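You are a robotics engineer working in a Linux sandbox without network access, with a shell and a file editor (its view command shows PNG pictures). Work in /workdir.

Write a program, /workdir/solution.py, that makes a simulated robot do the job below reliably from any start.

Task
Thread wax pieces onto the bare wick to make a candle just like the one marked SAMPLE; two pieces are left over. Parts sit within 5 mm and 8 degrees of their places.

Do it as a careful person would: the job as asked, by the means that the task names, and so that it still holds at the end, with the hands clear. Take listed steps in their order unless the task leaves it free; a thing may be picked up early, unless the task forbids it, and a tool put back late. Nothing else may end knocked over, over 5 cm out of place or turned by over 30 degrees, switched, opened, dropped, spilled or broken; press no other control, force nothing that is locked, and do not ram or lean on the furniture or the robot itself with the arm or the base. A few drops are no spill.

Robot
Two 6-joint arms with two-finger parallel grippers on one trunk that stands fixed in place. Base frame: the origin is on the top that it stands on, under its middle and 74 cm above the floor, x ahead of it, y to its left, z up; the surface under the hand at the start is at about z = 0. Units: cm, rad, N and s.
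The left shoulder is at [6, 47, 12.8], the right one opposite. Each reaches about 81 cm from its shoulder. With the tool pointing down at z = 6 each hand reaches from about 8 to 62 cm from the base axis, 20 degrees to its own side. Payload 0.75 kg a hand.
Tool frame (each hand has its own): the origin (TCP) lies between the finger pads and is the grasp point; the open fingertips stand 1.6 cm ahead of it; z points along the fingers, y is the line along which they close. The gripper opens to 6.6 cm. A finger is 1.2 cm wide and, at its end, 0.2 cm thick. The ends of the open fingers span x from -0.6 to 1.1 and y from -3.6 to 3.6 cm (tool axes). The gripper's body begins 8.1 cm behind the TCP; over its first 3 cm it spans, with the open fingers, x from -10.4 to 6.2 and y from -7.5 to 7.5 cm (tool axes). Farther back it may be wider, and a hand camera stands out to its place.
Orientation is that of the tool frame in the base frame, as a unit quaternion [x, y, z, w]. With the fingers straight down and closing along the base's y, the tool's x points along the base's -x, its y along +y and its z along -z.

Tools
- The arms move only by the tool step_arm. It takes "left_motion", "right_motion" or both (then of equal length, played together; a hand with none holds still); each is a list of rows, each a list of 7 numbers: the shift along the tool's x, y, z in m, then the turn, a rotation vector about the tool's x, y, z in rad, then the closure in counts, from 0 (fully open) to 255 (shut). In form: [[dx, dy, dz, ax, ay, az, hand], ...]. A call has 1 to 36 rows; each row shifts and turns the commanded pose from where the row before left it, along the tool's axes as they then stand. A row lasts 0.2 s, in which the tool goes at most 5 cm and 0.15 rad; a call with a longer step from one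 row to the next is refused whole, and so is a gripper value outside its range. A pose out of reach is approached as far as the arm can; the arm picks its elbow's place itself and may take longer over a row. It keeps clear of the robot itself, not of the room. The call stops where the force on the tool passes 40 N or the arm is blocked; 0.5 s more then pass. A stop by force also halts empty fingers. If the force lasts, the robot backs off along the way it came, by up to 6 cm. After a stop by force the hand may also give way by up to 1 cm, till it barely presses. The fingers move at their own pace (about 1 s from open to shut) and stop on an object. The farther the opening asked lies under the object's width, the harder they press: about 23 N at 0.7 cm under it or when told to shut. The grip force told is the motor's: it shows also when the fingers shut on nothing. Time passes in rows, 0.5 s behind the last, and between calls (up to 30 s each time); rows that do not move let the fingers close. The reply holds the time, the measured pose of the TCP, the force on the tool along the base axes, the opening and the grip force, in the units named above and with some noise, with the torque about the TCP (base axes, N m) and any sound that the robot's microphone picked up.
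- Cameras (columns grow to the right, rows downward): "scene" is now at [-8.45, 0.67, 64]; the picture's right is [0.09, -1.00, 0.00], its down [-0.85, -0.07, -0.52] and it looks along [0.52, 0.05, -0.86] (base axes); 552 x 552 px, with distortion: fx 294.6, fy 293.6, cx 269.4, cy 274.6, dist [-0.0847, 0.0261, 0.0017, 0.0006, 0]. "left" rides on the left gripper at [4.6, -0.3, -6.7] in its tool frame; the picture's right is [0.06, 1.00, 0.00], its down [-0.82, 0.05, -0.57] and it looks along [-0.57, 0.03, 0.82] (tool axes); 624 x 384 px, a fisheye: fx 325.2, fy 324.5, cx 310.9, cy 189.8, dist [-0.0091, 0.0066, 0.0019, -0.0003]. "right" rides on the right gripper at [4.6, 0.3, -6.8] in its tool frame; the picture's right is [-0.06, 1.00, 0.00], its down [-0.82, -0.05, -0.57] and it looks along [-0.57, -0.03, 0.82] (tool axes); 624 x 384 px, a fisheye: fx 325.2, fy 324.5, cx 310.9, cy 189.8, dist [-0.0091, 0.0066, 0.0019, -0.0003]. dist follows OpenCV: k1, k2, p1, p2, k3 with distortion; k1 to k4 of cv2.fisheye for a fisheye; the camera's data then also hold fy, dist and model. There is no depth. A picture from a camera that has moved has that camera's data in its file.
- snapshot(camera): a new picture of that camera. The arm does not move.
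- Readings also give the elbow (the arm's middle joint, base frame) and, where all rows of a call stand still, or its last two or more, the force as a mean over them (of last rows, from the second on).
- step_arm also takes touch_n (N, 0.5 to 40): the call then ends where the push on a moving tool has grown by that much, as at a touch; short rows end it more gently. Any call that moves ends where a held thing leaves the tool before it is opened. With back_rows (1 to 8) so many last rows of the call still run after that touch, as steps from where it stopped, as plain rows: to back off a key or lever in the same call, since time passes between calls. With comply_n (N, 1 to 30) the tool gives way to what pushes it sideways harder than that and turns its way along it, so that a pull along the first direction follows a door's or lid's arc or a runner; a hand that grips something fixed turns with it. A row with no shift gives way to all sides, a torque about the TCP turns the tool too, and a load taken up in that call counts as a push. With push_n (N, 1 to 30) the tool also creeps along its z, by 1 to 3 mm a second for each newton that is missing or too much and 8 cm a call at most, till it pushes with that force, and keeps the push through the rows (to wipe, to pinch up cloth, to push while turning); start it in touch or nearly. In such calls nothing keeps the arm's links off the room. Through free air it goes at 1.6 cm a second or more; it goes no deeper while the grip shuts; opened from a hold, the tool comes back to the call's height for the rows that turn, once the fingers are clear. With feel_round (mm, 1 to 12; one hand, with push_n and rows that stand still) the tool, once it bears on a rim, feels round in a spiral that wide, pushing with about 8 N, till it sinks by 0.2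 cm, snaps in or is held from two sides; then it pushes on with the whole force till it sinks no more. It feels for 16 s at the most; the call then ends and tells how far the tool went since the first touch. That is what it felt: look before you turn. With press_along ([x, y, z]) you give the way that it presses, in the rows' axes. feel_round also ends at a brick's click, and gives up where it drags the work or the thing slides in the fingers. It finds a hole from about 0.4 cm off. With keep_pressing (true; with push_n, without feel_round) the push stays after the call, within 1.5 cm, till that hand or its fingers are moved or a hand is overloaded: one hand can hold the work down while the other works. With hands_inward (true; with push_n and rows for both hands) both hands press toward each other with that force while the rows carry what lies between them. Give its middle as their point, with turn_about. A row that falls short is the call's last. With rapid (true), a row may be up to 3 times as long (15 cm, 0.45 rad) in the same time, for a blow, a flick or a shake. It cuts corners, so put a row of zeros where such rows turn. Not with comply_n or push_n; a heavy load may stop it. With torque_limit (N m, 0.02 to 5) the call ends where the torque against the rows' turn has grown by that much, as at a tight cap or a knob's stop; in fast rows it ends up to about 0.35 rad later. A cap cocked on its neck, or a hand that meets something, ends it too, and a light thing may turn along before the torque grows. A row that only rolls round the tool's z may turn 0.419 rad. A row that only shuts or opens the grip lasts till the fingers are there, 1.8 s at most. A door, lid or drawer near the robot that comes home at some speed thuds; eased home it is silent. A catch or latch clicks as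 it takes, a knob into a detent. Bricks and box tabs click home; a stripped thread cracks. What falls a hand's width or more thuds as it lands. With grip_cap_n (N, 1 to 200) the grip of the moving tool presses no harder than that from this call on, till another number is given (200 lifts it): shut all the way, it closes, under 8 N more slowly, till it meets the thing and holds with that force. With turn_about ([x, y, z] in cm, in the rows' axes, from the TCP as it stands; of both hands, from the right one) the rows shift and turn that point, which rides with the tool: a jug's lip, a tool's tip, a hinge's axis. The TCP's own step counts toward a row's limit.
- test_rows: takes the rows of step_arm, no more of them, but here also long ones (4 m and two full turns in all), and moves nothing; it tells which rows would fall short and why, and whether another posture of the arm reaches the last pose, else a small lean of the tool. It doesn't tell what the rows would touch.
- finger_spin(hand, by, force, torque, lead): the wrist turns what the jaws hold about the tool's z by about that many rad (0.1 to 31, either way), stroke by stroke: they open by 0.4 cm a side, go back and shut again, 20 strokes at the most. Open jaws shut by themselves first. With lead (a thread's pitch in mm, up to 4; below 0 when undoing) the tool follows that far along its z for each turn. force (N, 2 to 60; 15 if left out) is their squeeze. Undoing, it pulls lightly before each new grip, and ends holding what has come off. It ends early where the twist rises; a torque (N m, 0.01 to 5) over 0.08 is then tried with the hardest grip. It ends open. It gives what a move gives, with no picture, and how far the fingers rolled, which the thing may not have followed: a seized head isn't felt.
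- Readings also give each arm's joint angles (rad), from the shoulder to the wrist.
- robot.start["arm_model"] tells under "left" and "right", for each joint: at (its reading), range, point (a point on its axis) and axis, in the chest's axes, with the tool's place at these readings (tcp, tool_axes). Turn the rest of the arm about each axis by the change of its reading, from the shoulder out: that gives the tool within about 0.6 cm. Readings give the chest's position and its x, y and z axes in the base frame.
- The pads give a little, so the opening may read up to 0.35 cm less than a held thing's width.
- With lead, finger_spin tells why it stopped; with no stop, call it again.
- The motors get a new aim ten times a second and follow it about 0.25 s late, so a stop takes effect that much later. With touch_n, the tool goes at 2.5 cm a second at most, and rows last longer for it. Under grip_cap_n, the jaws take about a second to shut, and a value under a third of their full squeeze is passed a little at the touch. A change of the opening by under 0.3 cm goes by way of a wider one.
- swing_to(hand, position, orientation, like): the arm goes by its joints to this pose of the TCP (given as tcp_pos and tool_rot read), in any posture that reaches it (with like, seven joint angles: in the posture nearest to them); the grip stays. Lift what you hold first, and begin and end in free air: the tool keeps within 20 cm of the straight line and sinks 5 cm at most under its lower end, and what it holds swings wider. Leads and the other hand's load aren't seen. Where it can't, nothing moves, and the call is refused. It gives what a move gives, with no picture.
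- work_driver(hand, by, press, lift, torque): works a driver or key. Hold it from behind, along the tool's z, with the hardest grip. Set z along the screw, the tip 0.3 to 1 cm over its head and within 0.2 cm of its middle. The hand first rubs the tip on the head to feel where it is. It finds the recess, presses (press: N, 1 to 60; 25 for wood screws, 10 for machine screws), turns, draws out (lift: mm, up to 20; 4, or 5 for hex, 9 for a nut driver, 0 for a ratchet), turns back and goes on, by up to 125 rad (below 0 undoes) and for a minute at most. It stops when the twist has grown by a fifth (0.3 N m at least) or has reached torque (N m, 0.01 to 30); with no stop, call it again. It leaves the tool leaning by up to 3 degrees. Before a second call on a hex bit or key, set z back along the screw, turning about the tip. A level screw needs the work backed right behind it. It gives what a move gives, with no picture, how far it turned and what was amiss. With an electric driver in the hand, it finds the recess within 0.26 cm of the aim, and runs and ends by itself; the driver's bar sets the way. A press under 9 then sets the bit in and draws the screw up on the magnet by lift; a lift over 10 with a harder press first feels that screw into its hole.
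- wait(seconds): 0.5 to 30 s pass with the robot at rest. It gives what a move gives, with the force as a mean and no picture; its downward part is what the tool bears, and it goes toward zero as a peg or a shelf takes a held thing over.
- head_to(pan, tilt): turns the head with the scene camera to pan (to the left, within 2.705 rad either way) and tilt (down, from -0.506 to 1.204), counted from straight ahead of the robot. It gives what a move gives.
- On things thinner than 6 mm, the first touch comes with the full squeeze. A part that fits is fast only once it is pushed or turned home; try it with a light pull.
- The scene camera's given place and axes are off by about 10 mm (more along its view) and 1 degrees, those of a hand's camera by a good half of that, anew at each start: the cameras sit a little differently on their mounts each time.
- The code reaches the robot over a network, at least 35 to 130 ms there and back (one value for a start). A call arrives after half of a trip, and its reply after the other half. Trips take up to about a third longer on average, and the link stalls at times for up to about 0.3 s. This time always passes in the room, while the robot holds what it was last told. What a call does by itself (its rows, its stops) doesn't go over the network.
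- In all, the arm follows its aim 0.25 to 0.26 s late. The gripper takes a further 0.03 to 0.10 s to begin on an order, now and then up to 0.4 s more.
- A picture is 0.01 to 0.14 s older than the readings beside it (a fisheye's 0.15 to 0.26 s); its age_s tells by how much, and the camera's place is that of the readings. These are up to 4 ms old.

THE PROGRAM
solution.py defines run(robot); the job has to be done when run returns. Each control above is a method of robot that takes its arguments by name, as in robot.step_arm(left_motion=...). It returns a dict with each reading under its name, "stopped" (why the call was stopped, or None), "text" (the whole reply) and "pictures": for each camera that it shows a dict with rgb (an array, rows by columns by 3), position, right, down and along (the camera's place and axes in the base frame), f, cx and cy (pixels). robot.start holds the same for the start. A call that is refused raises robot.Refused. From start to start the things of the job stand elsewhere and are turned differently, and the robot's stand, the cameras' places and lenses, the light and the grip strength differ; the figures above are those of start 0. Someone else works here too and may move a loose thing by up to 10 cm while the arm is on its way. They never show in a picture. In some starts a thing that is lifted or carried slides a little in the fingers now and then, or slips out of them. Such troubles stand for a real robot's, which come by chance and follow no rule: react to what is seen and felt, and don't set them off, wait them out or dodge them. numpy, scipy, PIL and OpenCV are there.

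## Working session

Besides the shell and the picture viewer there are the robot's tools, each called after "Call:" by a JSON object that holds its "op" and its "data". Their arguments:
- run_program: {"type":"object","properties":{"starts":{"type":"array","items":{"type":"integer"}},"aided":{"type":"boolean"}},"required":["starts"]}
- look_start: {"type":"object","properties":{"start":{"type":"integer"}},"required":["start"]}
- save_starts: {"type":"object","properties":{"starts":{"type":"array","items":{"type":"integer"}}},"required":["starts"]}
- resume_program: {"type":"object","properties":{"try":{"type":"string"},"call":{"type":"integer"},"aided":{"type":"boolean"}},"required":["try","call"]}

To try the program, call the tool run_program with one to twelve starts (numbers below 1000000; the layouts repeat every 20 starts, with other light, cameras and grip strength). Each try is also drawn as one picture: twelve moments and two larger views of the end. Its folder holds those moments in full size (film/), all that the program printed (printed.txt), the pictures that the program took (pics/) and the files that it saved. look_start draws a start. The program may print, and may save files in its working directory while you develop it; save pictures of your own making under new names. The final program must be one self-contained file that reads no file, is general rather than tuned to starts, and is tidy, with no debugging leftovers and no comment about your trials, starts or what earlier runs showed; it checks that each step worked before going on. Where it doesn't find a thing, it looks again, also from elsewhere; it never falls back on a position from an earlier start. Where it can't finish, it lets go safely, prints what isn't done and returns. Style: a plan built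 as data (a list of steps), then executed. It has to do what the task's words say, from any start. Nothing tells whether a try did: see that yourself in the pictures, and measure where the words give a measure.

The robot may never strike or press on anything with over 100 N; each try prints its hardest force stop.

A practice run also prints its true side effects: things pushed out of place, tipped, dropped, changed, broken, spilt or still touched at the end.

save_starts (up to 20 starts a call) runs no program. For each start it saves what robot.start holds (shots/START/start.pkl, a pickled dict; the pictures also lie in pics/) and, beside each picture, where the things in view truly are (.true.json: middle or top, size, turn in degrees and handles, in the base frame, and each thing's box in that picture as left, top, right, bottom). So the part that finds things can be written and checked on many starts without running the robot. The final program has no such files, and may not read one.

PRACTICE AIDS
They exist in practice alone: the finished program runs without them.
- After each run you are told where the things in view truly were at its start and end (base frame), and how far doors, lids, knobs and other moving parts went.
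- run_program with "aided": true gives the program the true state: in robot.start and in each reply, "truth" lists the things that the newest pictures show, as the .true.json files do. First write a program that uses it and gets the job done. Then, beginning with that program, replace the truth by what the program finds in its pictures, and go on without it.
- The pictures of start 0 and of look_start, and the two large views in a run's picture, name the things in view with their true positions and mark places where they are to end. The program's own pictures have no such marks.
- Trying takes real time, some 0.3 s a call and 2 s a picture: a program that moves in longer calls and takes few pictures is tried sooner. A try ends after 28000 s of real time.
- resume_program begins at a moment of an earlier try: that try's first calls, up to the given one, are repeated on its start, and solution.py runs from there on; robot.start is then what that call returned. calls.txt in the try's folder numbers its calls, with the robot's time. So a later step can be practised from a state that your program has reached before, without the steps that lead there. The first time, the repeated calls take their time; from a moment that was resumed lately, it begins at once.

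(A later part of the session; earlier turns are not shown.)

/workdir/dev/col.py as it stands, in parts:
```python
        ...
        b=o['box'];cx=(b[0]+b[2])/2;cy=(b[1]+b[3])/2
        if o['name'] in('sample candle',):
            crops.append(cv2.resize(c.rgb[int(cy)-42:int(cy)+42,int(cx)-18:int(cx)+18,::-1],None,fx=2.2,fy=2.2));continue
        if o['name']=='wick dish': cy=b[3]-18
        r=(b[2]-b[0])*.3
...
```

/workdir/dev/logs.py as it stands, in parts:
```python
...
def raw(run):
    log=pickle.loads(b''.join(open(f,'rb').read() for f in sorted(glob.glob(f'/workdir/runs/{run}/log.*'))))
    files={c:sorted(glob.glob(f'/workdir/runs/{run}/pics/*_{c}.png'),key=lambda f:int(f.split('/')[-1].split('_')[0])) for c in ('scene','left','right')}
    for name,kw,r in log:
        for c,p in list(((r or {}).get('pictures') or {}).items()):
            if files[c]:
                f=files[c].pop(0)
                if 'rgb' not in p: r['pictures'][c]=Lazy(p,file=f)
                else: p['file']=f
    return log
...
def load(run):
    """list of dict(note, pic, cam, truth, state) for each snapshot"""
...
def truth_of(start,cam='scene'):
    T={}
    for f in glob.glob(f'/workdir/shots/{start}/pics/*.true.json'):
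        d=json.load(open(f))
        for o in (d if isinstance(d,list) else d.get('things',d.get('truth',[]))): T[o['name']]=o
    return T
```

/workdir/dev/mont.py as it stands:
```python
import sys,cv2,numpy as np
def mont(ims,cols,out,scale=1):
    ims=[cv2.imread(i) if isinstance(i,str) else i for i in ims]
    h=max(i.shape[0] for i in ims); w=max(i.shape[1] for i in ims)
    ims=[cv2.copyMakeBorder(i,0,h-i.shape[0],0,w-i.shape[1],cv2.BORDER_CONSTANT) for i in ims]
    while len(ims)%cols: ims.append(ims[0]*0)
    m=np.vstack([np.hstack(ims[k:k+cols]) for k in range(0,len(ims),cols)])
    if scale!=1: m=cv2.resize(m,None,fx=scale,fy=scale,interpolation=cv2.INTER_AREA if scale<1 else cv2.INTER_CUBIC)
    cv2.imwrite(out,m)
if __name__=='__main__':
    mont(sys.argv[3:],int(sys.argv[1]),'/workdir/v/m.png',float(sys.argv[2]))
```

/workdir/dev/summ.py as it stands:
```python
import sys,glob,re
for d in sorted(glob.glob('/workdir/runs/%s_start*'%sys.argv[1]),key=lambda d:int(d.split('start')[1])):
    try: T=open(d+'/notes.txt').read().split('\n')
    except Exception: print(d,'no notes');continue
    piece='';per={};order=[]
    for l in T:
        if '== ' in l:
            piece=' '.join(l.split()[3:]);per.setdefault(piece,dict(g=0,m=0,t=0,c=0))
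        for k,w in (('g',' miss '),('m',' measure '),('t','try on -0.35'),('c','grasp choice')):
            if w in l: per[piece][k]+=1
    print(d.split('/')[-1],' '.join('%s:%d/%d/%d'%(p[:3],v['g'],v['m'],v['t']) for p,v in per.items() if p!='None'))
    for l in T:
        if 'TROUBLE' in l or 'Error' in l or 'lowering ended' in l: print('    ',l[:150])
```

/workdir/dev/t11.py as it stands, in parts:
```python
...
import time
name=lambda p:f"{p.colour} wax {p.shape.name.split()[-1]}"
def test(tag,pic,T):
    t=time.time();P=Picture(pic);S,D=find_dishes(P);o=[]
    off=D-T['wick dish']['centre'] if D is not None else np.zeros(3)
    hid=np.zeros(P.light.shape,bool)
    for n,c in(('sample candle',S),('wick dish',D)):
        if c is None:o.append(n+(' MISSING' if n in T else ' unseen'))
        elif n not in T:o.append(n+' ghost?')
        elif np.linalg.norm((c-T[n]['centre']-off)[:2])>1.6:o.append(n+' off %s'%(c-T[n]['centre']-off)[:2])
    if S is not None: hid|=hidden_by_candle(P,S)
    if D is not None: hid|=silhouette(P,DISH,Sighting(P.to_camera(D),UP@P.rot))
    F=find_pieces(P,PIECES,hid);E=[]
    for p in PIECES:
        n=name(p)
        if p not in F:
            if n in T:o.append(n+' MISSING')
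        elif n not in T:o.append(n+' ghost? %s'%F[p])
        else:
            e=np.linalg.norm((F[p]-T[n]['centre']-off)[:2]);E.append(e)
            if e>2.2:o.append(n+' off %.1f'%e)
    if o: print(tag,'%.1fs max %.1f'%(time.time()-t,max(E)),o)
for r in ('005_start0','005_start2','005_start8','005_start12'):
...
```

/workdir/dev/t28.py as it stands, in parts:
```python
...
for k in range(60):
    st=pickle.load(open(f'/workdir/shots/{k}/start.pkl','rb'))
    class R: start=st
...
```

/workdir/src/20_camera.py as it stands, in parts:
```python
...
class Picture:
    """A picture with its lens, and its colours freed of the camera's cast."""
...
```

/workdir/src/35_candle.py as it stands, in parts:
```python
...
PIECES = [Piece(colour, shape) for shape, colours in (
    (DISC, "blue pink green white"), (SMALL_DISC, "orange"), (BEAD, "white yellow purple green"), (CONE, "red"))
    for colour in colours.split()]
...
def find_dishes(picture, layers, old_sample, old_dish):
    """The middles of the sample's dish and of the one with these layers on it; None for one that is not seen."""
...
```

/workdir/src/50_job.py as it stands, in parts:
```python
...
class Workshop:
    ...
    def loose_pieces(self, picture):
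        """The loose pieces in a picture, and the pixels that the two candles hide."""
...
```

```bash
cd /workdir/dev; cat > ev_scene.py <<'E'
from logs import *; from lib import *
import time
name=lambda p:f"{p.colour} wax {p.shape.name.split()[-1]}"
class W(Workshop):
    def __init__(s): s.layers=[];s.misses=[]
def test(tag,pic,T):
    t=time.time();P=Picture(pic);S,D=find_dishes(P,[],None,None);o=[]
    if S is None or D is None: print(tag,'dishes',S,D);return
    off=(D-T['wick dish']['centre'])*[1,1,0]
    for n,c in(('sample candle',S),('wick dish',D)):
        if n not in T:o.append(n+' ghost?')
        elif np.linalg.norm((c-T[n]['centre']-off)[:2])>1.6:o.append(n+' off %s'%(c-T[n]['centre']-off)[:2])
    w=W();w.sample,w.dish=S,D
    F=w.loose_pieces(P)[0];E=[]
    for p in PIECES:
        n=name(p)
        if p not in F:
            if n in T:o.append(n+' MISSING')
        elif n not in T:o.append(n+' ghost? %s'%F[p].centre)
        else:
            e=np.linalg.norm((F[p].centre-T[n]['centre']-off)[:2]);E.append(e)
            if e>2.2:o.append(n+' off %.1f'%e)
    if o: print(tag,'%.1fs max %.1f'%(time.time()-t,max(E)),o)
for k in range(60):
    st=pickle.load(open(f'/workdir/shots/{k}/start.pkl','rb'))
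    test(k,st['pictures']['scene'],truth_of(k))
for d in sorted(glob.glob('/workdir/runs/01[67]*')):
    r=d.split('/')[-1]
    try: L=load(r)
    except Exception as e: print(r,'unreadable');continue
    try:
        s=[s for s in L if s['cam']=='scene'][0];test(r,s['pic'],s['truth'])
    except Exception as e: print(r,repr(e))
E
time python3 ev_scene.py; ls ../runs/017_start0 ../runs/017_start0/pics | head -20
```

```text
5 0.6s max 1.7 ['sample candle off [-1.75 -0.01]']
10 0.5s max 1.6 ['sample candle off [-1.76  0.84]']
13 0.5s max 0.8 ['white wax disc ghost? [33.48  8.77  1.2 ]']
14 dishes None [29.02 -8.53  1.25]
18 0.5s max 1.7 ['sample candle off [-1.81 -0.13]']
24 dishes None [31.17  1.24  1.25]
34 dishes None [26.72 -5.68  1.25]
36 0.5s max 2.9 ['red wax cone off 2.9']
44 dishes None [30.66  0.08  1.25]
53 0.6s max 0.9 ['white wax disc ghost? [33.05  9.91  1.2 ]']
54 0.6s max 1.0 ['sample candle off [-2.38 -0.94]']
016_start10 unreadable
016_start12 unreadable
016_start13 unreadable
016_start14 unreadable
016_start15 0.6s max 0.7 ['sample candle ghost?']
016_start17 unreadable
016_start18 unreadable
016_start7 0.6s max 0.8 ['sample candle ghost?']
016_start8 0.6s max 1.4 ['sample candle ghost?']
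017_start10 0.6s max 1.6 ['sample candle off [-1.77  0.83]']
017_start14 0.5s max 0.7 ['sample candle off [-1.16 -1.11]']
017_start18 0.6s max 1.7 ['sample candle off [-1.83 -0.16]']
017_start7 0.6s max 0.8 ['sample candle ghost?']
../runs/017_start0:
calls.txt
film
film.png
log.00
notes.txt
pics
printed.txt
solution.py

../runs/017_start0/pics:
000_left.json
000_left.png
000_right.json
000_right.png
000_scene.json
000_scene.png
006_scene.json
006_scene.png
008_left.json
real	0m40.865s
user	0m39.136s
sys	0m1.385s
```

Call:
{"op": "run_program", "data": {"starts": [7,10,13,5,2,4,1,6], "aided": true}}

```text
start 7: the program ran to its end; ended at 796 s after 483 calls; force stops 0; side effects: none; picture: runs/018_start7/film.png
truly, at the start (base frame, cm): wick dish middle [27.5, 3.6, 8.9], turned -92.0 degrees; blue wax disc middle [10.6, -5.5, 0.8], turned -104.0 degrees; white wax bead middle [9.3, 25.5, 1.1], turned -168.0 degrees; pink wax disc middle [36.6, 31.0, 1.7], turned -175.0 degrees; yellow wax bead middle [36.1, -14.7, 2.0], turned 175.0 degrees; green wax disc middle [23.6, 34.6, 1.7], turned 25.0 degrees; purple wax bead middle [27.7, -23.6, 2.0], turned -105.0 degrees; orange wax disc middle [44.2, -20.3, 0.8], turned -63.0 degrees; red wax cone middle [11.9, 12.2, 1.1], turned 153.0 degrees; colour board middle [26.5, -16.0, 0.5], turned -90.0 degrees; white wax disc middle [34.5, 20.2, 1.7], turned -86.0 degrees; green wax bead middle [20.1, -22.4, 2.0], turned -90.0 degrees; wax board middle [27.6, 26.1, 0.5], turned -86.0 degrees; sample candle middle [49.0, 0.4, 8.9], turned -110.0 degrees
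truly, at the end (base frame, cm): wick dish middle [27.5, 3.5, 8.9], turned -92.0 degrees; blue wax disc middle [27.4, 3.5, 2.5], turned -124.0 degrees; white wax bead middle [27.6, 3.5, 4.4], turned 147.0 degrees; pink wax disc middle [27.6, 3.5, 6.2], turned -164.0 degrees; yellow wax bead middle [27.4, 3.5, 8.1], turned -116.0 degrees; green wax disc middle [27.5, 3.6, 9.9], turned -66.0 degrees; purple wax bead middle [27.5, 3.4, 11.8], turned -32.0 degrees; orange wax disc middle [27.6, 3.5, 13.6], turned -56.0 degrees; red wax cone middle [27.6, 3.6, 15.5], turned -144.0 degrees; wax board middle [27.7, 26.1, 0.5], turned -86.0 degrees; white wax disc middle [34.6, 20.2, 1.7], turned -86.0 degrees; green wax bead middle [20.1, -22.5, 2.0], turned -90.0 degrees; colour board middle [26.5, -16.1, 0.5], turned -90.0 degrees
reach_for: the orange small disc is not where it was
let_go: the red cone does not show on top of the stack
find: no upright wick shows on the dish
reach_for: the red cone is not where it was
reach_for: the red cone is not where it was
reach_for: the red cone is not where it was
reach_for: the red cone is not where it was
reach_for: the red cone is not where it was
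reach_for: the red cone is not where it was
reach_for: the red cone is not where it was
reach_for: the red cone is not where it was
Not done: still to be threaded are the red cone.

start 10: the program ran to its end; ended at 877 s after 505 calls; force stops 0; side effects: none; picture: runs/018_start10/film.png
truly, at the start (base frame, cm): wick dish middle [17.9, -2.6, 8.9], turned -166.0 degrees; blue wax disc middle [31.5, -5.5, 0.8], turned -10.0 degrees; white wax bead middle [35.1, 23.9, 2.0], turned 55.0 degrees; pink wax disc middle [9.8, 18.4, 0.8], turned -33.0 degrees; yellow wax bead middle [38.1, -15.9, 1.7], turned 34.0 degrees; green wax disc middle [23.1, 35.0, 0.8], turned 152.0 degrees; purple wax bead middle [10.5, -22.8, 1.1], turned 156.0 degrees; orange wax disc middle [31.2, -42.8, 0.8], turned -78.0 degrees; red wax cone middle [40.5, -3.6, 1.1], turned -154.0 degrees; white wax disc middle [34.8, 9.8, 1.7], turned -93.0 degrees; wax board middle [28.7, 16.5, 0.5], turned -93.0 degrees; sample candle middle [50.2, -18.9, 8.9], turned -105.0 degrees; colour board middle [27.2, -24.9, 0.5], turned -90.0 degrees; green wax bead middle [20.7, -31.3, 2.0], turned -90.0 degrees
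truly, at the end (base frame, cm): wick dish middle [17.9, -2.7, 8.9], turned -167.0 degrees; blue wax disc middle [17.9, -2.7, 2.5], turned -26.0 degrees; pink wax disc middle [18.0, -2.8, 6.2], turned 18.0 degrees; yellow wax bead middle [18.1, -2.7, 8.1], turned 89.0 degrees; green wax disc middle [18.1, -2.7, 9.9], turned -159.0 degrees; purple wax bead middle [18.1, -2.7, 11.8], turned 108.0 degrees; orange wax disc middle [18.0, -2.7, 13.6], turned 29.0 degrees; red wax cone middle [18.0, -2.7, 15.5], turned -132.0 degrees; green wax bead middle [20.7, -31.3, 2.0], turned -90.0 degrees; colour board middle [27.2, -24.9, 0.5], turned -90.0 degrees; sample candle middle [50.2, -18.9, 8.9], turned -105.0 degrees; wax board middle [28.7, 16.5, 0.5], turned -93.0 degrees; white wax disc middle [34.8, 9.8, 1.7], turned -93.0 degrees
let_go: the green disc does not show on top of the stack
let_go: the red cone does not show on top of the stack
find: no upright wick shows on the dish
reach_for: the red cone is not where it was
reach_for: the red cone is not where it was
reach_for: the red cone is not where it was
reach_for: the red cone is not where it was
reach_for: the red cone is not where it was
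reach_for: the red cone is not where it was
reach_for: the red cone is not where it was
reach_for: the red cone is not where it was
Not done: still to be threaded are the red cone.

start 13: the program ran to its end; ended at 798 s after 479 calls; force stops 0; side effects: none; picture: runs/018_start13/film.png
truly, at the start (base frame, cm): wick dish middle [22.7, -4.6, 8.9], turned -161.0 degrees; blue wax disc middle [40.7, -42.4, 0.8], turned 149.0 degrees; white wax bead middle [8.6, -16.9, 1.1], turned 176.0 degrees; pink wax disc middle [15.5, 26.7, 1.4], turned 132.0 degrees; yellow wax bead middle [32.3, -27.8, 2.0], turned -164.0 degrees; green wax disc middle [15.4, 9.7, 1.4], turned 69.0 degrees; purple wax bead middle [15.7, -22.0, 1.7], turned 28.0 degrees; orange wax disc middle [36.1, -4.0, 0.8], turned 94.0 degrees; red wax cone middle [1.5, 13.7, 1.1], turned 160.0 degrees; green wax bead middle [20.1, -32.4, 2.0], turned -90.0 degrees; colour board middle [26.5, -26.0, 0.5], turned -90.0 degrees; sample candle middle [50.4, -16.5, 8.9], turned -107.0 degrees; wax board middle [26.5, 16.0, 0.5], turned -90.0 degrees
truly, at the end (base frame, cm): wick dish middle [22.9, -4.6, 8.9], turned -162.0 degrees; blue wax disc middle [22.9, -4.6, 2.5], turned -106.0 degrees; white wax bead middle [23.0, -4.6, 4.4], turned -151.0 degrees; pink wax disc middle [22.9, -4.5, 6.2], turned -126.0 degrees; yellow wax bead middle [23.0, -4.6, 8.1], turned -171.0 degrees; green wax disc middle [22.9, -4.6, 9.9], turned 44.0 degrees; purple wax bead middle [23.0, -4.6, 11.8], turned 70.0 degrees; orange wax disc middle [22.8, -4.6, 13.6], turned 128.0 degrees; red wax cone middle [1.5, 13.7, 1.1], turned 160.0 degrees; green wax bead middle [20.1, -32.4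, 2.0], turned -90.0 degrees; colour board middle [26.5, -26.0, 0.5], turned -90.0 degrees; wax board middle [26.5, 16.0, 0.5], turned -90.0 degrees; sample candle middle [50.4, -16.5, 8.9], turned -107.0 degrees; white wax disc middle [32.9, 9.6, 1.7], turned -90.0 degrees
take: the left arm fell short (stopped in row 5 (left hand): the held thing left the tool; the commanded pose is now the measured one)
let_go: the green disc does not show on top of the stack
let_go: the orange small disc does not show on top of the stack
reach_for: the orange small disc is not where it was
reach_for: the orange small disc is not where it was
reach_for: the orange small disc is not where it was
reach_for: the orange small disc is not where it was
reach_for: the orange small disc is not where it was
reach_for: the orange small disc is not where it was
reach_for: the orange small disc is not where it was
reach_for: the orange small disc is not where it was
reach_for: no hand gets at the orange small disc
Not done: still to be threaded are the orange small disc, the red cone.

start 5: the program ran to its end; ended at 803 s after 481 calls; force stops 0; side effects: none; picture: runs/018_start5/film.png
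truly, at the start (base frame, cm): wick dish middle [24.1, 5.0, 8.9], turned -87.0 degrees; blue wax disc middle [37.9, 3.9, 0.8], turned -63.0 degrees; white wax bead middle [25.5, 17.2, 2.0], turned -90.0 degrees; pink wax disc middle [26.0, 42.7, 0.8], turned -46.0 degrees; yellow wax bead middle [15.2, -11.8, 1.6], turned -53.0 degrees; green wax disc middle [17.6, 24.3, 1.7], turned -29.0 degrees; purple wax bead middle [42.8, -24.6, 1.1], turned 74.0 degrees; orange wax disc middle [22.0, -34.7, 0.8], turned -38.0 degrees; red wax cone middle [42.7, 18.1, 1.1], turned -2.0 degrees; white wax disc middle [32.9, 19.6, 1.7], turned -90.0 degrees; colour board middle [26.5, -16.0, 0.5], turned -90.0 degrees; wax board middle [26.5, 26.0, 0.5], turned -90.0 degrees; green wax bead middle [20.1, -22.4, 2.0], turned -90.0 degrees; sample candle middle [51.0, -0.2, 8.9], turned -66.0 degrees
truly, at the end (base frame, cm): wick dish middle [24.1, 5.0, 8.9], turned -86.0 degrees; blue wax disc middle [24.2, 5.0, 2.5], turned -58.0 degrees; white wax bead middle [24.2, 4.9, 4.4], turned -145.0 degrees; pink wax disc middle [24.2, 4.9, 6.2], turned -174.0 degrees; yellow wax bead middle [24.1, 4.9, 8.1], turned -142.0 degrees; green wax disc middle [24.2, 4.9, 9.9], turned 14.0 degrees; purple wax bead middle [24.1, 4.9, 11.8], turned 165.0 degrees; orange wax disc middle [24.1, 4.9, 13.6], turned 80.0 degrees; red wax cone middle [24.2, 4.9, 15.5], turned 1.0 degrees; wax board middle [26.4, 26.0, 0.5], turned -90.0 degrees; green wax bead middle [20.1, -22.4, 2.0], turned -90.0 degrees; white wax disc middle [32.8, 19.6, 1.7], turned -90.0 degrees; colour board middle [26.5, -16.0, 0.5], turned -90.0 degrees
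let_go: the red cone does not show on top of the stack
find: no upright wick shows on the dish
reach_for: the red cone is not where it was
reach_for: the red cone is not where it was
reach_for: the red cone is not where it was
reach_for: the red cone is not where it was
reach_for: the red cone is not where it was
reach_for: the red cone is not where it was
reach_for: the red cone is not where it was
reach_for: the red cone is not where it was
Not done: still to be threaded are the red cone.

start 2: the program ran to its end; ended at 861 s after 487 calls; force stops 0; side effects: none; picture: runs/018_start2/film.png
truly, at the start (base frame, cm): wick dish middle [17.8, -3.1, 8.9], turned -178.0 degrees; blue wax disc middle [20.6, -36.6, 1.4], turned -76.0 degrees; white wax bead middle [18.8, 10.0, 2.0], turned -168.0 degrees; pink wax disc middle [44.9, 25.6, 0.8], turned 124.0 degrees; yellow wax bead middle [30.9, -2.8, 1.1], turned -98.0 degrees; green wax disc middle [-0.5, 27.4, 0.8], turned -122.0 degrees; purple wax bead middle [43.1, -35.1, 1.1], turned 48.0 degrees; orange wax disc middle [13.1, -23.3, 1.7], turned -102.0 degrees; red wax cone middle [18.0, 18.6, 2.0], turned -88.0 degrees; sample candle middle [45.8, -21.1, 8.9], turned -86.0 degrees; white wax disc middle [27.4, 9.8, 1.7], turned -84.0 degrees; colour board middle [19.2, -25.8, 0.5], turned -87.0 degrees; wax board middle [20.3, 15.5, 0.5], turned -84.0 degrees; green wax bead middle [13.2, -32.5, 2.0], turned -87.0 degrees
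truly, at the end (base frame, cm): wick dish middle [17.8, -3.2, 8.9], turned -177.0 degrees; blue wax disc middle [17.9, -3.1, 2.5], turned 45.0 degrees; white wax bead middle [17.8, -3.3, 4.4], turned 156.0 degrees; pink wax disc middle [17.8, -3.2, 6.2], turned 110.0 degrees; yellow wax bead middle [17.9, -3.2, 8.1], turned -115.0 degrees; green wax disc middle [17.8, -3.2, 9.9], turned -12.0 degrees; purple wax bead middle [17.9, -3.2, 11.8], turned 62.0 degrees; orange wax disc middle [17.8, -3.2, 13.6], turned -44.0 degrees; red wax cone middle [17.9, -3.1, 15.5], turned -70.0 degrees; green wax bead middle [13.1, -32.1, 2.0], turned -87.0 degrees; sample candle middle [45.8, -21.1, 8.9], turned -86.0 degrees; colour board middle [19.2, -25.3, 0.5], turned -87.0 degrees; wax board middle [20.4, 15.5, 0.5], turned -84.0 degrees; white wax disc middle [27.5, 9.8, 1.7], turned -84.0 degrees
let_go: the green disc does not show on top of the stack
thread: the watching camera does not find the red cone
thread: no upright wick shows on the dish
thread: no upright wick shows on the dish
thread: no upright wick shows on the dish
thread: no upright wick shows on the dish
The candle matches the sample.

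start 4: the program ran to its end; ended at 802 s after 494 calls; force stops 0; side effects: none; picture: runs/018_start4/film.png
truly, at the start (base frame, cm): wick dish middle [32.3, 1.0, 8.9], turned -44.0 degrees; blue wax disc middle [49.3, 14.6, 0.8], turned 162.0 degrees; white wax bead middle [34.9, -13.8, 2.0], turned -37.0 degrees; pink wax disc middle [24.0, 16.3, 1.7], turned 106.0 degrees; yellow wax bead middle [16.8, 4.8, 1.1], turned -87.0 degrees; green wax disc middle [40.0, 32.0, 1.4], turned 79.0 degrees; purple wax bead middle [31.2, -24.3, 2.0], turned 3.0 degrees; orange wax disc middle [46.1, -32.2, 0.8], turned 68.0 degrees; red wax cone middle [13.9, 21.9, 1.1], turned -1.0 degrees; colour board middle [30.8, -20.2, 0.5], turned -88.0 degrees; sample candle middle [54.6, -17.3, 8.9], turned -122.0 degrees; green wax bead middle [24.7, -26.9, 2.0], turned -88.0 degrees; white wax disc middle [37.9, 14.6, 1.7], turned -90.0 degrees; wax board middle [31.5, 21.0, 0.5], turned -90.0 degrees
truly, at the end (base frame, cm): wick dish middle [32.3, 1.0, 8.9], turned -44.0 degrees; blue wax disc middle [32.3, 0.9, 2.5], turned 173.0 degrees; white wax bead middle [32.4, 0.9, 4.4], turned 5.0 degrees; pink wax disc middle [32.3, 0.9, 6.2], turned 150.0 degrees; yellow wax bead middle [32.3, 0.9, 8.1], turned -41.0 degrees; green wax disc middle [32.3, 0.9, 9.9], turned 108.0 degrees; purple wax bead middle [32.2, 0.8, 11.8], turned 73.0 degrees; orange wax disc middle [32.3, 0.9, 13.6], turned 137.0 degrees; red wax cone middle [32.3, 1.0, 15.5], turned 58.0 degrees; green wax bead middle [24.7, -26.9, 2.0], turned -88.0 degrees; wax board middle [31.5, 21.0, 0.5], turned -90.0 degrees; colour board middle [30.8, -20.2, 0.5], turned -88.0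 degrees; white wax disc middle [37.9, 14.6, 1.7], turned -90.0 degrees; sample candle middle [54.6, -17.3, 8.9], turned -122.0 degrees
reach_for: the blue disc is not where it was
let_go: the yellow bead does not show on top of the stack
let_go: the red cone does not show on top of the stack
find: no upright wick shows on the dish
find: no upright wick shows on the dish
reach_for: the red cone is not where it was
reach_for: the red cone is not where it was
reach_for: the red cone is not where it was
reach_for: the red cone is not where it was
reach_for: the red cone is not where it was
reach_for: the red cone is not where it was
reach_for: the red cone is not where it was
Not done: still to be threaded are the red cone.

start 1: the program ran to its end; ended at 617 s after 388 calls; force stops 0; side effects: none; picture: runs/018_start1/film.png
truly, at the start (base frame, cm): wick dish middle [27.5, -7.7, 8.9], turned -2.0 degrees; blue wax disc middle [27.5, -23.7, 1.7], turned 66.0 degrees; white wax bead middle [8.0, -4.3, 1.1], turned 2.0 degrees; pink wax disc middle [39.5, 10.1, 0.8], turned 177.0 degrees; yellow wax bead middle [3.0, -18.0, 1.1], turned 78.0 degrees; green wax disc middle [23.7, 36.6, 0.8], turned 163.0 degrees; purple wax bead middle [15.1, -20.3, 2.0], turned 154.0 degrees; orange wax disc middle [40.3, -36.0, 0.8], turned 55.0 degrees; red wax cone middle [18.2, 21.5, 2.0], turned -165.0 degrees; white wax disc middle [28.5, 9.6, 1.7], turned -87.0 degrees; sample candle middle [43.0, -13.4, 8.9], turned -118.0 degrees; wax board middle [21.8, 15.7, 0.5], turned -87.0 degrees; colour board middle [21.5, -26.0, 0.5], turned -90.0 degrees; green wax bead middle [15.1, -32.4, 2.0], turned -90.0 degrees
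truly, at the end (base frame, cm): wick dish middle [27.5, -7.7, 8.9], turned -2.0 degrees; blue wax disc middle [27.5, -7.6, 2.5], turned 37.0 degrees; white wax bead middle [27.6, -7.6, 4.4], turned -108.0 degrees; pink wax disc middle [27.6, -7.6, 6.2], turned 156.0 degrees; yellow wax bead middle [27.5, -7.6, 8.1], turned 89.0 degrees; green wax disc middle [27.4, -7.7, 9.9], turned 44.0 degrees; purple wax bead middle [27.6, -7.7, 11.8], turned -170.0 degrees; orange wax disc middle [27.6, -7.7, 13.6], turned 145.0 degrees; red wax cone middle [27.6, -7.6, 15.5], turned -125.0 degrees; green wax bead middle [15.2, -32.4, 2.0], turned -90.0 degrees; colour board middle [21.5, -26.0, 0.5], turned -90.0 degrees; sample candle middle [43.0, -13.4, 8.9], turned -118.0 degrees; wax board middle [21.8, 15.7, 0.5], turned -87.0 degrees; white wax disc middle [28.5, 9.7, 1.7], turned -87.0 degrees
let_go: the green disc does not show on top of the stack
let_go: the red cone does not show on top of the stack
find: no upright wick shows on the dish
The candle matches the sample.

start 6: the program ran to its end; ended at 512 s after 320 calls; force stops 0; side effects: none; picture: runs/018_start6/film.png
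truly, at the start (base frame, cm): wick dish middle [23.2, 0.0, 8.9], turned -119.0 degrees; blue wax disc middle [36.4, 8.4, 0.8], turned -75.0 degrees; white wax bead middle [9.1, 4.8, 1.1], turned 150.0 degrees; pink wax disc middle [29.9, 30.1, 1.7], turned -38.0 degrees; yellow wax bead middle [26.2, -36.9, 1.1], turned -174.0 degrees; green wax disc middle [3.8, 25.8, 0.8], turned -131.0 degrees; purple wax bead middle [30.6, -26.9, 2.0], turned -175.0 degrees; orange wax disc middle [6.9, -14.4, 0.8], turned 166.0 degrees; red wax cone middle [12.2, -2.8, 1.1], turned 2.0 degrees; sample candle middle [44.1, -18.6, 8.9], turned -90.0 degrees; green wax bead middle [15.1, -27.4, 2.0], turned -90.0 degrees; colour board middle [21.5, -21.0, 0.5], turned -90.0 degrees; wax board middle [21.5, 21.0, 0.5], turned -90.0 degrees; white wax disc middle [27.9, 14.6, 1.7], turned -90.0 degrees
truly, at the end (base frame, cm): wick dish middle [23.2, 0.0, 8.9], turned -119.0 degrees; blue wax disc middle [23.1, -0.1, 2.5], turned -61.0 degrees; white wax bead middle [23.1, -0.1, 4.4], turned -174.0 degrees; pink wax disc middle [23.1, -0.1, 6.2], turned -129.0 degrees; yellow wax bead middle [23.2, 0.0, 8.1], turned -60.0 degrees; green wax disc middle [23.2, 0.0, 9.9], turned -27.0 degrees; purple wax bead middle [23.1, 0.0, 11.8], turned 177.0 degrees; orange wax disc middle [23.2, 0.1, 13.6], turned -169.0 degrees; red wax cone middle [23.2, 0.0, 15.5], turned -10.0 degrees; green wax bead middle [15.1, -27.4, 2.0], turned -90.0 degrees; sample candle middle [44.1, -18.6, 8.9], turned -90.0 degrees; wax board middle [21.4, 21.2, 0.5], turned -89.0 degrees; colour board middle [21.5, -21.0, 0.5], turned -90.0 degrees; white wax disc middle [27.9, 14.8, 1.7], turned -90.0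 degrees
The candle matches the sample.
```

```bash
cd /workdir; for d in runs/018*; do echo $d; grep -h "  top" $d/notes.txt; done; for d in runs/017_start1[03]; do echo $d; grep -h "  top" $d/notes.txt; done
```

```text
runs/018_start1
  57   top 0.99 0.95 [ 0.05 -0.08  0.05]
  94   top 0.60 0.96 [ 0.09  0.15 -0.12]
 131   top 0.91 0.90 [0.11 0.06 0.08]
 181   top 0.98 0.82 [ 0.03 -0.17  0.12]
 220   top 0.92 0.93 [ 0.56  1.26 -1.39]
 226   top 0.99 0.93 [-0.12 -0.1   0.04]
 277   top 0.99 0.86 [ 0.05 -0.13  0.12]
 313   top 0.90 0.92 [ 0.12 -0.17  0.17]
 358   top 0.78 0.88 [ 0.99  1.22 -0.76]
 382   top 0.81 0.83 [ 0.29 -0.43  0.57]
runs/018_start10
  56   top 1.00 0.95 [-0.03  0.15 -0.13]
 103   top 0.73 0.95 [0.12 0.05 0.09]
 139   top 0.93 0.89 [0.1  0.13 0.13]
 179   top 0.98 0.85 [ 0.13 -0.02 -0.  ]
 213   top 0.93 0.94 [ 0.96  1.15 -1.07]
 219   top 0.97 0.91 [ 0.09 -0.12  0.09]
 255   top 0.97 0.87 [ 0.16 -0.08  0.12]
 290   top 0.93 0.90 [ 0.16 -0.08  0.12]
 331   top 0.85 0.89 [ 0.73 -1.43 -0.83]
 355   top 0.95 0.87 [ 0.81 -1.74 -0.48]
 363   top 0.91 0.88 [ 0.22  1.74 -0.3 ]
runs/018_start13
  60   top 1.00 0.93 [ 0.    0.09 -0.08]
  99   top 0.96 0.96 [ 0.11  0.13 -0.04]
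 158   top 0.93 0.89 [-0.02  0.21  0.11]
 198   top 1.00 0.83 [ 0.17 -0.09  0.06]
 239   top 0.97 0.93 [ 0.66  1.34 -1.31]
 245   top 0.97 0.91 [-0.06 -0.08  0.03]
 285   top 0.98 0.87 [ 0.11 -0.13  0.13]
 328   top 0.91 0.93 [ 0.79  1.32 -1.08]
 336   top 0.83 0.94 [ 0.1  -1.51 -0.87]
 346   top 1.00 0.93 [ 1.41  1.69 -0.26]
runs/018_start2
  57   top 1.00 0.96 [-0.02  0.17 -0.15]
  93   top 0.70 0.95 [0.   0.06 0.04]
 138   top 0.93 0.89 [-0.05  0.11  0.05]
 177   top 0.97 0.83 [ 0.09 -0.02 -0.01]
 218   top 0.97 0.94 [ 0.84  1.2  -1.26]
 224   top 0.95 0.92 [-0.03 -0.15  0.06]
 258   top 0.97 0.88 [ 0.13 -0.1   0.11]
 294   top 0.99 0.94 [ 0.12 -0.08  0.11]
 479   top 0.79 0.82 [ 0.08 -0.09  0.1 ]
runs/018_start4
  61   top 0.99 0.93 [-0.   -0.08 -0.08]
  95   top 0.90 0.95 [ 0.03  0.11 -0.06]
 136   top 0.89 0.90 [ 0.04 -0.07 -0.03]
 179   top 0.74 0.89 [ 0.55  1.17 -1.56]
 185   top 0.93 0.82 [ 0.11 -0.21  0.12]
 226   top 0.95 0.92 [0.12 0.01 0.02]
 262   top 0.98 0.88 [-0.02 -0.21  0.13]
 296   top 0.88 0.91 [ 0.18 -0.12  0.13]
 342   top 0.77 0.91 [ 0.51  1.39 -0.92]
 352   top 0.85 0.85 [ 1.24 -1.23 -0.66]
 380   top 0.46 0.75 [ 1.67 -2.62  0.35]
 406   top 0.49 0.75 [ 1.56 -2.87  0.52]
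 410   top 0.86 0.85 [1.16 2.13 0.14]
runs/018_start5
  54   top 0.99 0.93 [ 0.06 -0.02 -0.04]
  88   top 0.70 0.96 [0.19 0.05 0.09]
 123   top 0.95 0.88 [ 0.09 -0.04 -0.  ]
 167   top 1.00 0.86 [-0.04 -0.05 -0.  ]
 204   top 0.95 0.91 [0.19 0.16 0.13]
 239   top 0.97 0.90 [ 0.01 -0.14  0.09]
 277   top 0.96 0.91 [ 0.07 -0.15  0.15]
 313   top 0.88 0.91 [ 0.8   1.12 -0.82]
 335   top 0.85 0.87 [ 0.54 -1.87 -0.42]
 349   top 0.80 0.84 [1.01 2.57 0.24]
runs/018_start6
  56   top 0.99 0.94 [-0.07  0.15  0.01]
  92   top 0.89 0.96 [0.01 0.13 0.09]
 130   top 0.96 0.89 [0.01 0.2  0.12]
 165   top 0.96 0.84 [ 0.11 -0.14  0.09]
 201   top 0.85 0.90 [0.01 0.28 0.13]
 239   top 1.00 0.87 [ 0.04 -0.12  0.07]
 274   top 0.96 0.93 [ 0.07 -0.11  0.11]
 312   top 0.90 0.84 [ 0.03 -0.14  0.12]
runs/018_start7
  59   top 1.00 0.95 [-0.06 -0.11  0.  ]
  99   top 0.79 0.96 [-0.   -0.07 -0.04]
 149   top 0.95 0.89 [0.19 0.14 0.15]
 188   top 0.98 0.84 [-0.01 -0.3   0.18]
 233   top 0.97 0.89 [0.14 0.02 0.01]
 270   top 0.99 0.89 [ 0.1  -0.28  0.25]
 314   top 0.96 0.93 [ 0.19 -0.1   0.15]
 353   top 0.86 0.88 [ 0.89  1.05 -0.83]
 373   top 0.75 0.85 [ 1.2  -2.01  0.22]
 381   top 0.96 0.91 [ 0.47  1.68 -0.43]
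runs/017_start10
  81   top 1.00 0.95 [-0.04  0.18 -0.16]
 115   top 0.74 0.95 [ 0.09 -0.03  0.02]
 154   top 0.92 0.89 [0.05 0.08 0.06]
 314   top 0.92 0.82 [ 0.2  -0.   -0.02]
 354   top 0.76 0.89 [0.06 0.15 0.09]
 395   top 0.97 0.89 [ 0.2  -0.04  0.1 ]
 446   top 0.98 0.82 [ 0.19 -0.02  0.12]
 485   top 0.93 0.83 [ 0.14 -0.13  0.15]
runs/017_start13
  58   top 0.98 0.92 [-0.12  0.09 -0.11]
  98   top 0.95 0.96 [ 0.03  0.13 -0.07]
 149   top 0.96 0.88 [-0.06  0.24  0.13]
 187   top 0.99 0.85 [ 0.18  0.05 -0.03]
 226   top 0.86 0.90 [-0.02  0.15  0.06]
 265   top 0.98 0.87 [ 0.14 -0.07  0.07]
 316   top 1.00 0.86 [0.04 0.05 0.01]
 358   top 0.67 0.80 [0.1  0.24 0.26]
```

```bash
cd /workdir; diff <(sed -n '/^def fit_outline/,/^# The open finger/p' src_old3/30_solids.py) <(sed -n '/^def fit_outline/,/^# The open finger/p' src/30_solids.py); diff <(sed -n '/def check_stack/,/def read_candle/p' runs/017_start0/solution.py) <(sed -n '/def check_stack/,/def read_candle/p' src/50_job.py)
```

```text
1c1
< def fit_outline(picture, like, shape, guess, axis_doubt, depth_doubt=3.0, reaches=(10, 7, 5, 3, 2, 2)):
---
> def fit_outline(picture, like, shape, guess, axis_doubt, depth_doubt=3.0, reaches=FINE_REACHES, hole_weight=8):
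17c17,18
<             merit = np.r_[merit, 2 * [8 * soft((contrast - 0.25) / 0.15)]]
---
>             plain = soft((contrast - 0.25) / 0.15) * soft((abs(unit(mouth) @ axis) - 0.18) / 0.04)
>             merit = np.r_[merit, 2 * [hole_weight * plain]]
38c39
<         found.hole = float(merit[-1] / 8 * soft((2.5 - np.hypot(*left[rim:])) / 1.0))
---
>         found.hole = float(plain * soft((2.5 - np.hypot(*left[rim:])) / 1.0))
78c79,84
<     best = Sighting(guess.centre, guess.axis)
---
>     def merit(fit):
>         return fit.score * (1 - 0.4 * np.linalg.norm(np.cross(fit.axis, guess.axis)))
> 
>     def fit_from(start, reaches=WIDE_REACHES, **options):
>         return fit_outline(picture, like, shape, start, axis_doubt, depth_doubt, reaches, **options)
> 
80c86,87
<         return best
---
>         return Sighting(guess.centre, guess.axis)
>     best = fit_from(guess, FINE_REACHES)
83,87c90,91
<             fit = fit_outline(picture, like, shape, place, axis_doubt, depth_doubt)
<             if fit.score > 0.15:
<                 fit = max(fit, fit_outline(picture, like, shape, fit, axis_doubt, depth_doubt), key=lambda f: f.score)
<             if fit.score > best.score:
<                 best = fit
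---
>             fit = fit_from(place)
>             best = max(best, fit, fit_from(fit) if fit.score > 0.15 else fit, key=merit)
89c93,95
<             break
---
>             return best
>     for farther in (1, 0.94, 1.06, 1) if best.score > 0.1 else ():
>         best = max(best, fit_from(Sighting(best.centre * farther, best.axis), hole_weight=0), key=merit)
```

```bash
cd /workdir; python3 dev/summ.py 018 | grep -v "not where it was"; awk '/== get_clear red/{f=1} f' runs/018_start2/notes.txt | grep -v "come down\|survey\|grasp choice" | cut -c1-230 | head -120
```

```text
018_start1 blu:1/4/1 whi:1/4/1 pin:1/5/1 yel:1/7/1 gre:1/5/1 pur:1/8/1 ora:1/4/1 red:2/5/1
      220 TROUBLE let_go the green disc does not show on top of the stack
      358 TROUBLE let_go the red cone does not show on top of the stack
      373 TROUBLE find no upright wick shows on the dish
018_start2 blu:1/4/1 whi:1/4/1 pin:1/6/1 yel:1/5/1 gre:1/5/1 pur:1/4/1 ora:1/4/1 red:4/7/1
      218 TROUBLE let_go the green disc does not show on top of the stack
      326 TROUBLE thread the watching camera does not find the red cone
      363 TROUBLE thread no upright wick shows on the dish
      381 TROUBLE thread no upright wick shows on the dish
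      417 TROUBLE thread no upright wick shows on the dish
      435 TROUBLE thread no upright wick shows on the dish
018_start4 blu:1/4/1 whi:1/4/1 pin:1/5/1 yel:1/5/1 gre:2/4/1 pur:1/4/1 ora:1/4/1 red:1/6/1
      179 TROUBLE let_go the yellow bead does not show on top of the stack
      342 TROUBLE let_go the red cone does not show on top of the stack
      365 TROUBLE find no upright wick shows on the dish
      393 TROUBLE find no upright wick shows on the dish
018_start5 blu:1/4/1 whi:1/4/1 pin:1/4/1 yel:1/6/1 gre:1/4/1 pur:1/4/1 ora:1/5/1 red:1/4/1
      313 TROUBLE let_go the red cone does not show on top of the stack
      328 TROUBLE find no upright wick shows on the dish
018_start6 blu:1/4/1 whi:1/4/1 pin:1/5/1 yel:1/4/1 gre:1/4/1 pur:1/4/1 ora:1/4/1 red:1/4/1
018_start7 blu:1/5/1 whi:1/6/1 pin:1/7/1 yel:1/5/1 gre:1/6/1 pur:1/4/1 ora:1/4/1 red:1/4/1
      353 TROUBLE let_go the red cone does not show on top of the stack
      368 TROUBLE find no upright wick shows on the dish
018_start10 blu:1/5/1 whi:2/6/1 pin:1/4/1 yel:1/5/1 gre:1/4/1 pur:1/5/1 ora:1/4/1 red:1/4/1
      213 TROUBLE let_go the green disc does not show on top of the stack
      331 TROUBLE let_go the red cone does not show on top of the stack
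      346 TROUBLE find no upright wick shows on the dish
018_start13 blu:2/5/1 whi:2/4/1 pin:2/4/1 yel:2/4/1 gre:1/4/1 pur:2/4/1 ora:2/4/1
      116 TROUBLE take the left arm fell short (stopped in row 5 (left hand): the held thing left the tool; the commanded pose is now the measured one)
      239 TROUBLE let_go the green disc does not show on top of the stack
      328 TROUBLE let_go the orange small disc does not show on top of the stack
      479 TROUBLE reach_for no hand gets at the orange small disc
 294 == get_clear red cone
 294   travel left [32. 42. 28.] gap 5.23 1
 295   travel right [ 32. -42.  28.] gap 4.78 1
 296 == find red cone
 297 dishes [ 43.3  -21.44   1.25] [16.69 -3.41  1.25]
 297 == reach_for red cone
 298   travel left [19.64 24.36 10.41] gap 8.85 1
 300   piece 1.00 0.90 1.00 [18.14 17.93  2.36] [0.03 0.01 1.  ]
 303   piece 1.00 0.89 1.00 [18.18 18.28  2.33] [0.03 0.   1.  ]
 307   piece 0.96 0.88 1.00 [18.24 18.6   2.27] [0.03 0.   1.  ]
 307   miss 0.28 0.23 0.14
 307 == take red cone
 310   held 0.91 0.91 1.00 [0.5  0.01 0.77] [-0.47 -0.   -0.88] 3.86
 310 == carry red cone
 310   heading 5 depth 3.50 fall 0.30 view [1.9 5.5]
 310   travel left [17.92 -2.91 25.4 ] gap 5.96 1
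 311 == thread red cone
 311   travel right [  8.33 -15.88  29.  ] gap 4.21 1
 313   dish 0.73 0.92 [16.66 -3.26  0.86] [-0.07 -0.11  0.99] wick 0.70
 313   travel right [  6.29 -14.25  29.  ] gap 5.40 1
 315   dish 0.74 0.91 [16.65 -3.32  0.67] [-0.08 -0.09  0.99] wick 0.79
 317   held 0.96 0.84 1.00 [0.52 0.01 0.77] [-0.47 -0.   -0.88] 3.86
 318   measure 0.96 0.87 0.76 wick 0.30 0.76 rough [2.09 2.19 1.59] aside [-0.09  0.05] gap 3.44 tilt 0.33 creep [-0.04  0.12 -0.08] tip [17.7  -2.94 16.49]
 320   held 0.98 0.85 1.00 [0.53 0.01 0.75] [-0.47 -0.   -0.88] 3.86
 321   measure 0.93 0.88 0.77 wick 0.28 0.68 rough [ 3.16  2.83 -1.38] aside [ 0.01 -0.23] gap 1.71 tilt 0.07 creep [ 0.01  0.1  -0.03] tip [17.74 -2.75 16.2 ]
 325   held 0.99 0.82 1.00 [0.63 0.   0.58] [-0.28 -0.01 -0.96] 3.82
 326   measure 0.41 0.38 0.00 wick 0.49 0.23 rough [-1.47 -0.28  1.93] aside [-0.67  1.17] gap 0.75 tilt 0.68 creep [-0.06  0.12 -0.17] tip [18.19 -3.92 17.03]
 326 TROUBLE thread the watching camera does not find the red cone
 326 == get_clear red cone
 327   travel right [ 32. -42.  28.] gap 7.42 1
 328   travel left [32. 42. 28.] gap 0.96 1
 330   held 0.97 0.86 0.00 [ 0.94 -0.04  0.43] [ 0.31 -0.06 -0.95] 3.81
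 330   heading 0 depth 3.50 fall 0.30 view None
 331 dishes [ 43.31 -21.44   1.25] [16.7  -3.48  1.25]
 332   put down 15 slope 0.00 [18.71 17.69  2.7 ]
 332   travel left [18.71 17.69  5.7 ] gap 7.09 1
 335   travel left [32. 42. 28.] gap 7.09 1
 336 == find red cone
 337 dishes [ 43.32 -21.37   1.25] [16.7  -3.49  1.25]
 337 == reach_for red cone
 338   travel left [11.69 21.03 10.41] gap 9.00 1
 340   piece 1.00 0.93 1.00 [18.57 19.77  0.94] [ 0.06 -0.    1.  ]
 343   piece 1.00 0.93 1.00 [18.71 19.42  1.49] [0.05 0.   1.  ]
 347   piece 0.91 0.91 1.00 [18.86 19.37  1.72] [ 0.05 -0.01  1.  ]
 347   miss -0.02 0.00 -0.04
 347 == take red cone
 350   held 0.89 0.90 1.00 [ 0.32 -0.02  0.73] [-0.5  -0.03 -0.87] 3.83
 350 == carry red cone
 350   heading 5 depth 3.50 fall 0.30 view [1.6 5.5]
 350   travel left [17.93 -2.73 25.26] gap 5.93 1
 351 == thread red cone
 351   travel right [  8.33 -15.88  29.  ] gap 4.98 1
 353   dish 0.76 0.91 [16.83 -3.17  0.56] [-0.08 -0.13  0.99] wick 0.50
 353   travel right [  6.29 -14.25  29.  ] gap 6.11 1
 355   dish 0.77 0.91 [16.75 -3.3   0.55] [-0.11 -0.13  0.99] wick 0.55
 355   travel right [ 10.62 -17.14  29.  ] gap 5.53 1
 357   dish 0.82 0.92 [16.78 -3.08  0.72] [-0.09 -0.21  0.97] wick 0.55
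 357   travel right [  4.57 -12.28  29.  ] gap 5.10 1
 359   dish 0.75 0.91 [16.65 -3.43  0.62] [-0.18 -0.13  0.98] wick 0.55
 359   travel right [ 13.1  -17.98  29.  ] gap 4.00 1
 361   dish 0.83 0.92 [16.82 -3.14  1.19] [-0.03 -0.16  0.99] wick 0.56
 361   travel right [ 15.68 -18.38  29.  ] gap 4.87 1
 363   dish 0.88 0.93 [16.97 -2.9   1.13] [-0.01 -0.17  0.99] wick 0.61
 363 TROUBLE thread no upright wick shows on the dish
 363 == get_clear red cone
 364   travel right [ 32. -42.  28.] gap 4.87 1
 365   travel left [32. 42. 28.] gap 6.63 1
 367   held 0.84 0.87 1.00 [0.32 0.   0.73] [-0.49 -0.   -0.87] 3.83
 367   heading 5 depth 3.50 fall 0.30 view [1.6 5.5]
 367 == find red cone
 368 dishes [ 43.29 -21.43   1.25] [16.7  -3.48  1.25]
 368 == carry red cone
 368   heading 5 depth 3.50 fall 0.30 view [1.6 5.5]
 368   travel left [17.88 -2.75 25.27] gap 5.84 1
 369 == thread red cone
 369   travel right [  8.33 -15.88  29.  ] gap 4.62 1
 371   dish 0.80 0.91 [16.69 -3.35  0.81] [-0.08 -0.14  0.99] wick 0.53
 371   travel right [  6.29 -14.25  29.  ] gap 5.66 1
 373   dish 0.74 0.91 [16.69 -3.36  0.62] [-0.13 -0.14  0.98] wick 0.53
 373   travel right [ 10.62 -17.14  29.  ] gap 5.10 1
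 375   dish 0.80 0.92 [16.75 -3.19  0.89] [-0.09 -0.21  0.97] wick 0.53
 375   travel right [  4.57 -12.28  29.  ] gap 4.66 1
 377   dish 0.80 0.92 [16.72 -3.38  0.53] [-0.11 -0.09  0.99] wick 0.54
 377   travel right [ 13.1  -17.98  29.  ] gap 3.58 1
 379   dish 0.82 0.92 [16.83 -3.17  1.21] [-0.03 -0.16  0.99] wick 0.53
 379   travel right [ 15.68 -18.38  29.  ] gap 4.58 1
 381   dish 0.82 0.92 [16.99 -2.96  1.23] [-0.01 -0.17  0.98] wick 0.62
 381 TROUBLE thread no upright wick shows on the dish
 381 == get_clear red cone
 382   travel right [ 32. -42.  28.] gap 4.58 1
 383   travel left [32. 42. 28.] gap 6.54 1
 385   held 0.85 0.88 1.00 [0.33 0.   0.73] [-0.49 -0.   -0.87] 3.83
 385   heading 5 depth 3.50 fall 0.30 view [1.6 5.5]
 386 dishes [ 43.32 -21.46   1.25] [16.69 -3.48  1.25]
 387   put down 15 slope 0.00 [32.96  0.06  2.2 ]
 387   travel left [32.96  0.06  5.2 ] gap 4.98 1
 390   travel left [32. 42. 28.] gap 4.98 1
 391 == find red cone
 392 dishes [ 43.33 -21.4    1.25] [16.7  -3.49  1.25]
 392 == reach_for red cone
 393   travel left [29.51  5.94 10.41] gap 8.33 1
 395   piece 1.00 0.89 1.00 [32.92 -0.13  1.05] [0.06 0.   1.  ]
 398   piece 1.00 0.92 1.00 [33.02  0.01  1.29] [0.05 0.   1.  ]
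 401   piece 0.99 0.91 1.00 [33.01  0.11  1.32] [0.05 0.01 1.  ]
 401   miss -0.07 -0.04 -0.06
 401 == take red cone
 404   held 0.97 0.86 1.00 [0.19 0.   0.8 ] [-0.46 -0.01 -0.89] 3.85
 404 == carry red cone
 404   heading 5 depth 3.50 fall 0.30 view [1.7 6.2]
 404   travel left [17.86 -2.63 25.27] gap 5.86 1
 405 == thread red cone
 405   travel right [  8.33 -15.88  29.  ] gap 4.43 1
 407   dish 0.73 0.92 [16.68 -3.33  0.78] [-0.13 -0.2   0.97] wick 0.48
 407   travel right [  6.29 -14.25  29.  ] gap 5.57 1
 409   dish 0.72 0.91 [16.78 -3.3   0.46] [-0.1  -0.12  0.99] wick 0.51
 409   travel right [ 10.62 -17.14  29.  ] gap 4.97 1
 411   dish 0.81 0.92 [16.76 -3.2   0.88] [-0.06 -0.15  0.99] wick 0.55
 411   travel right [  4.57 -12.28  29.  ] gap 4.56 1
 413   dish 0.72 0.92 [16.8  -3.33  0.42] [-0.12 -0.1   0.99] wick 0.51
 413   travel right [ 13.1  -17.98  29.  ] gap 4.73 3
```

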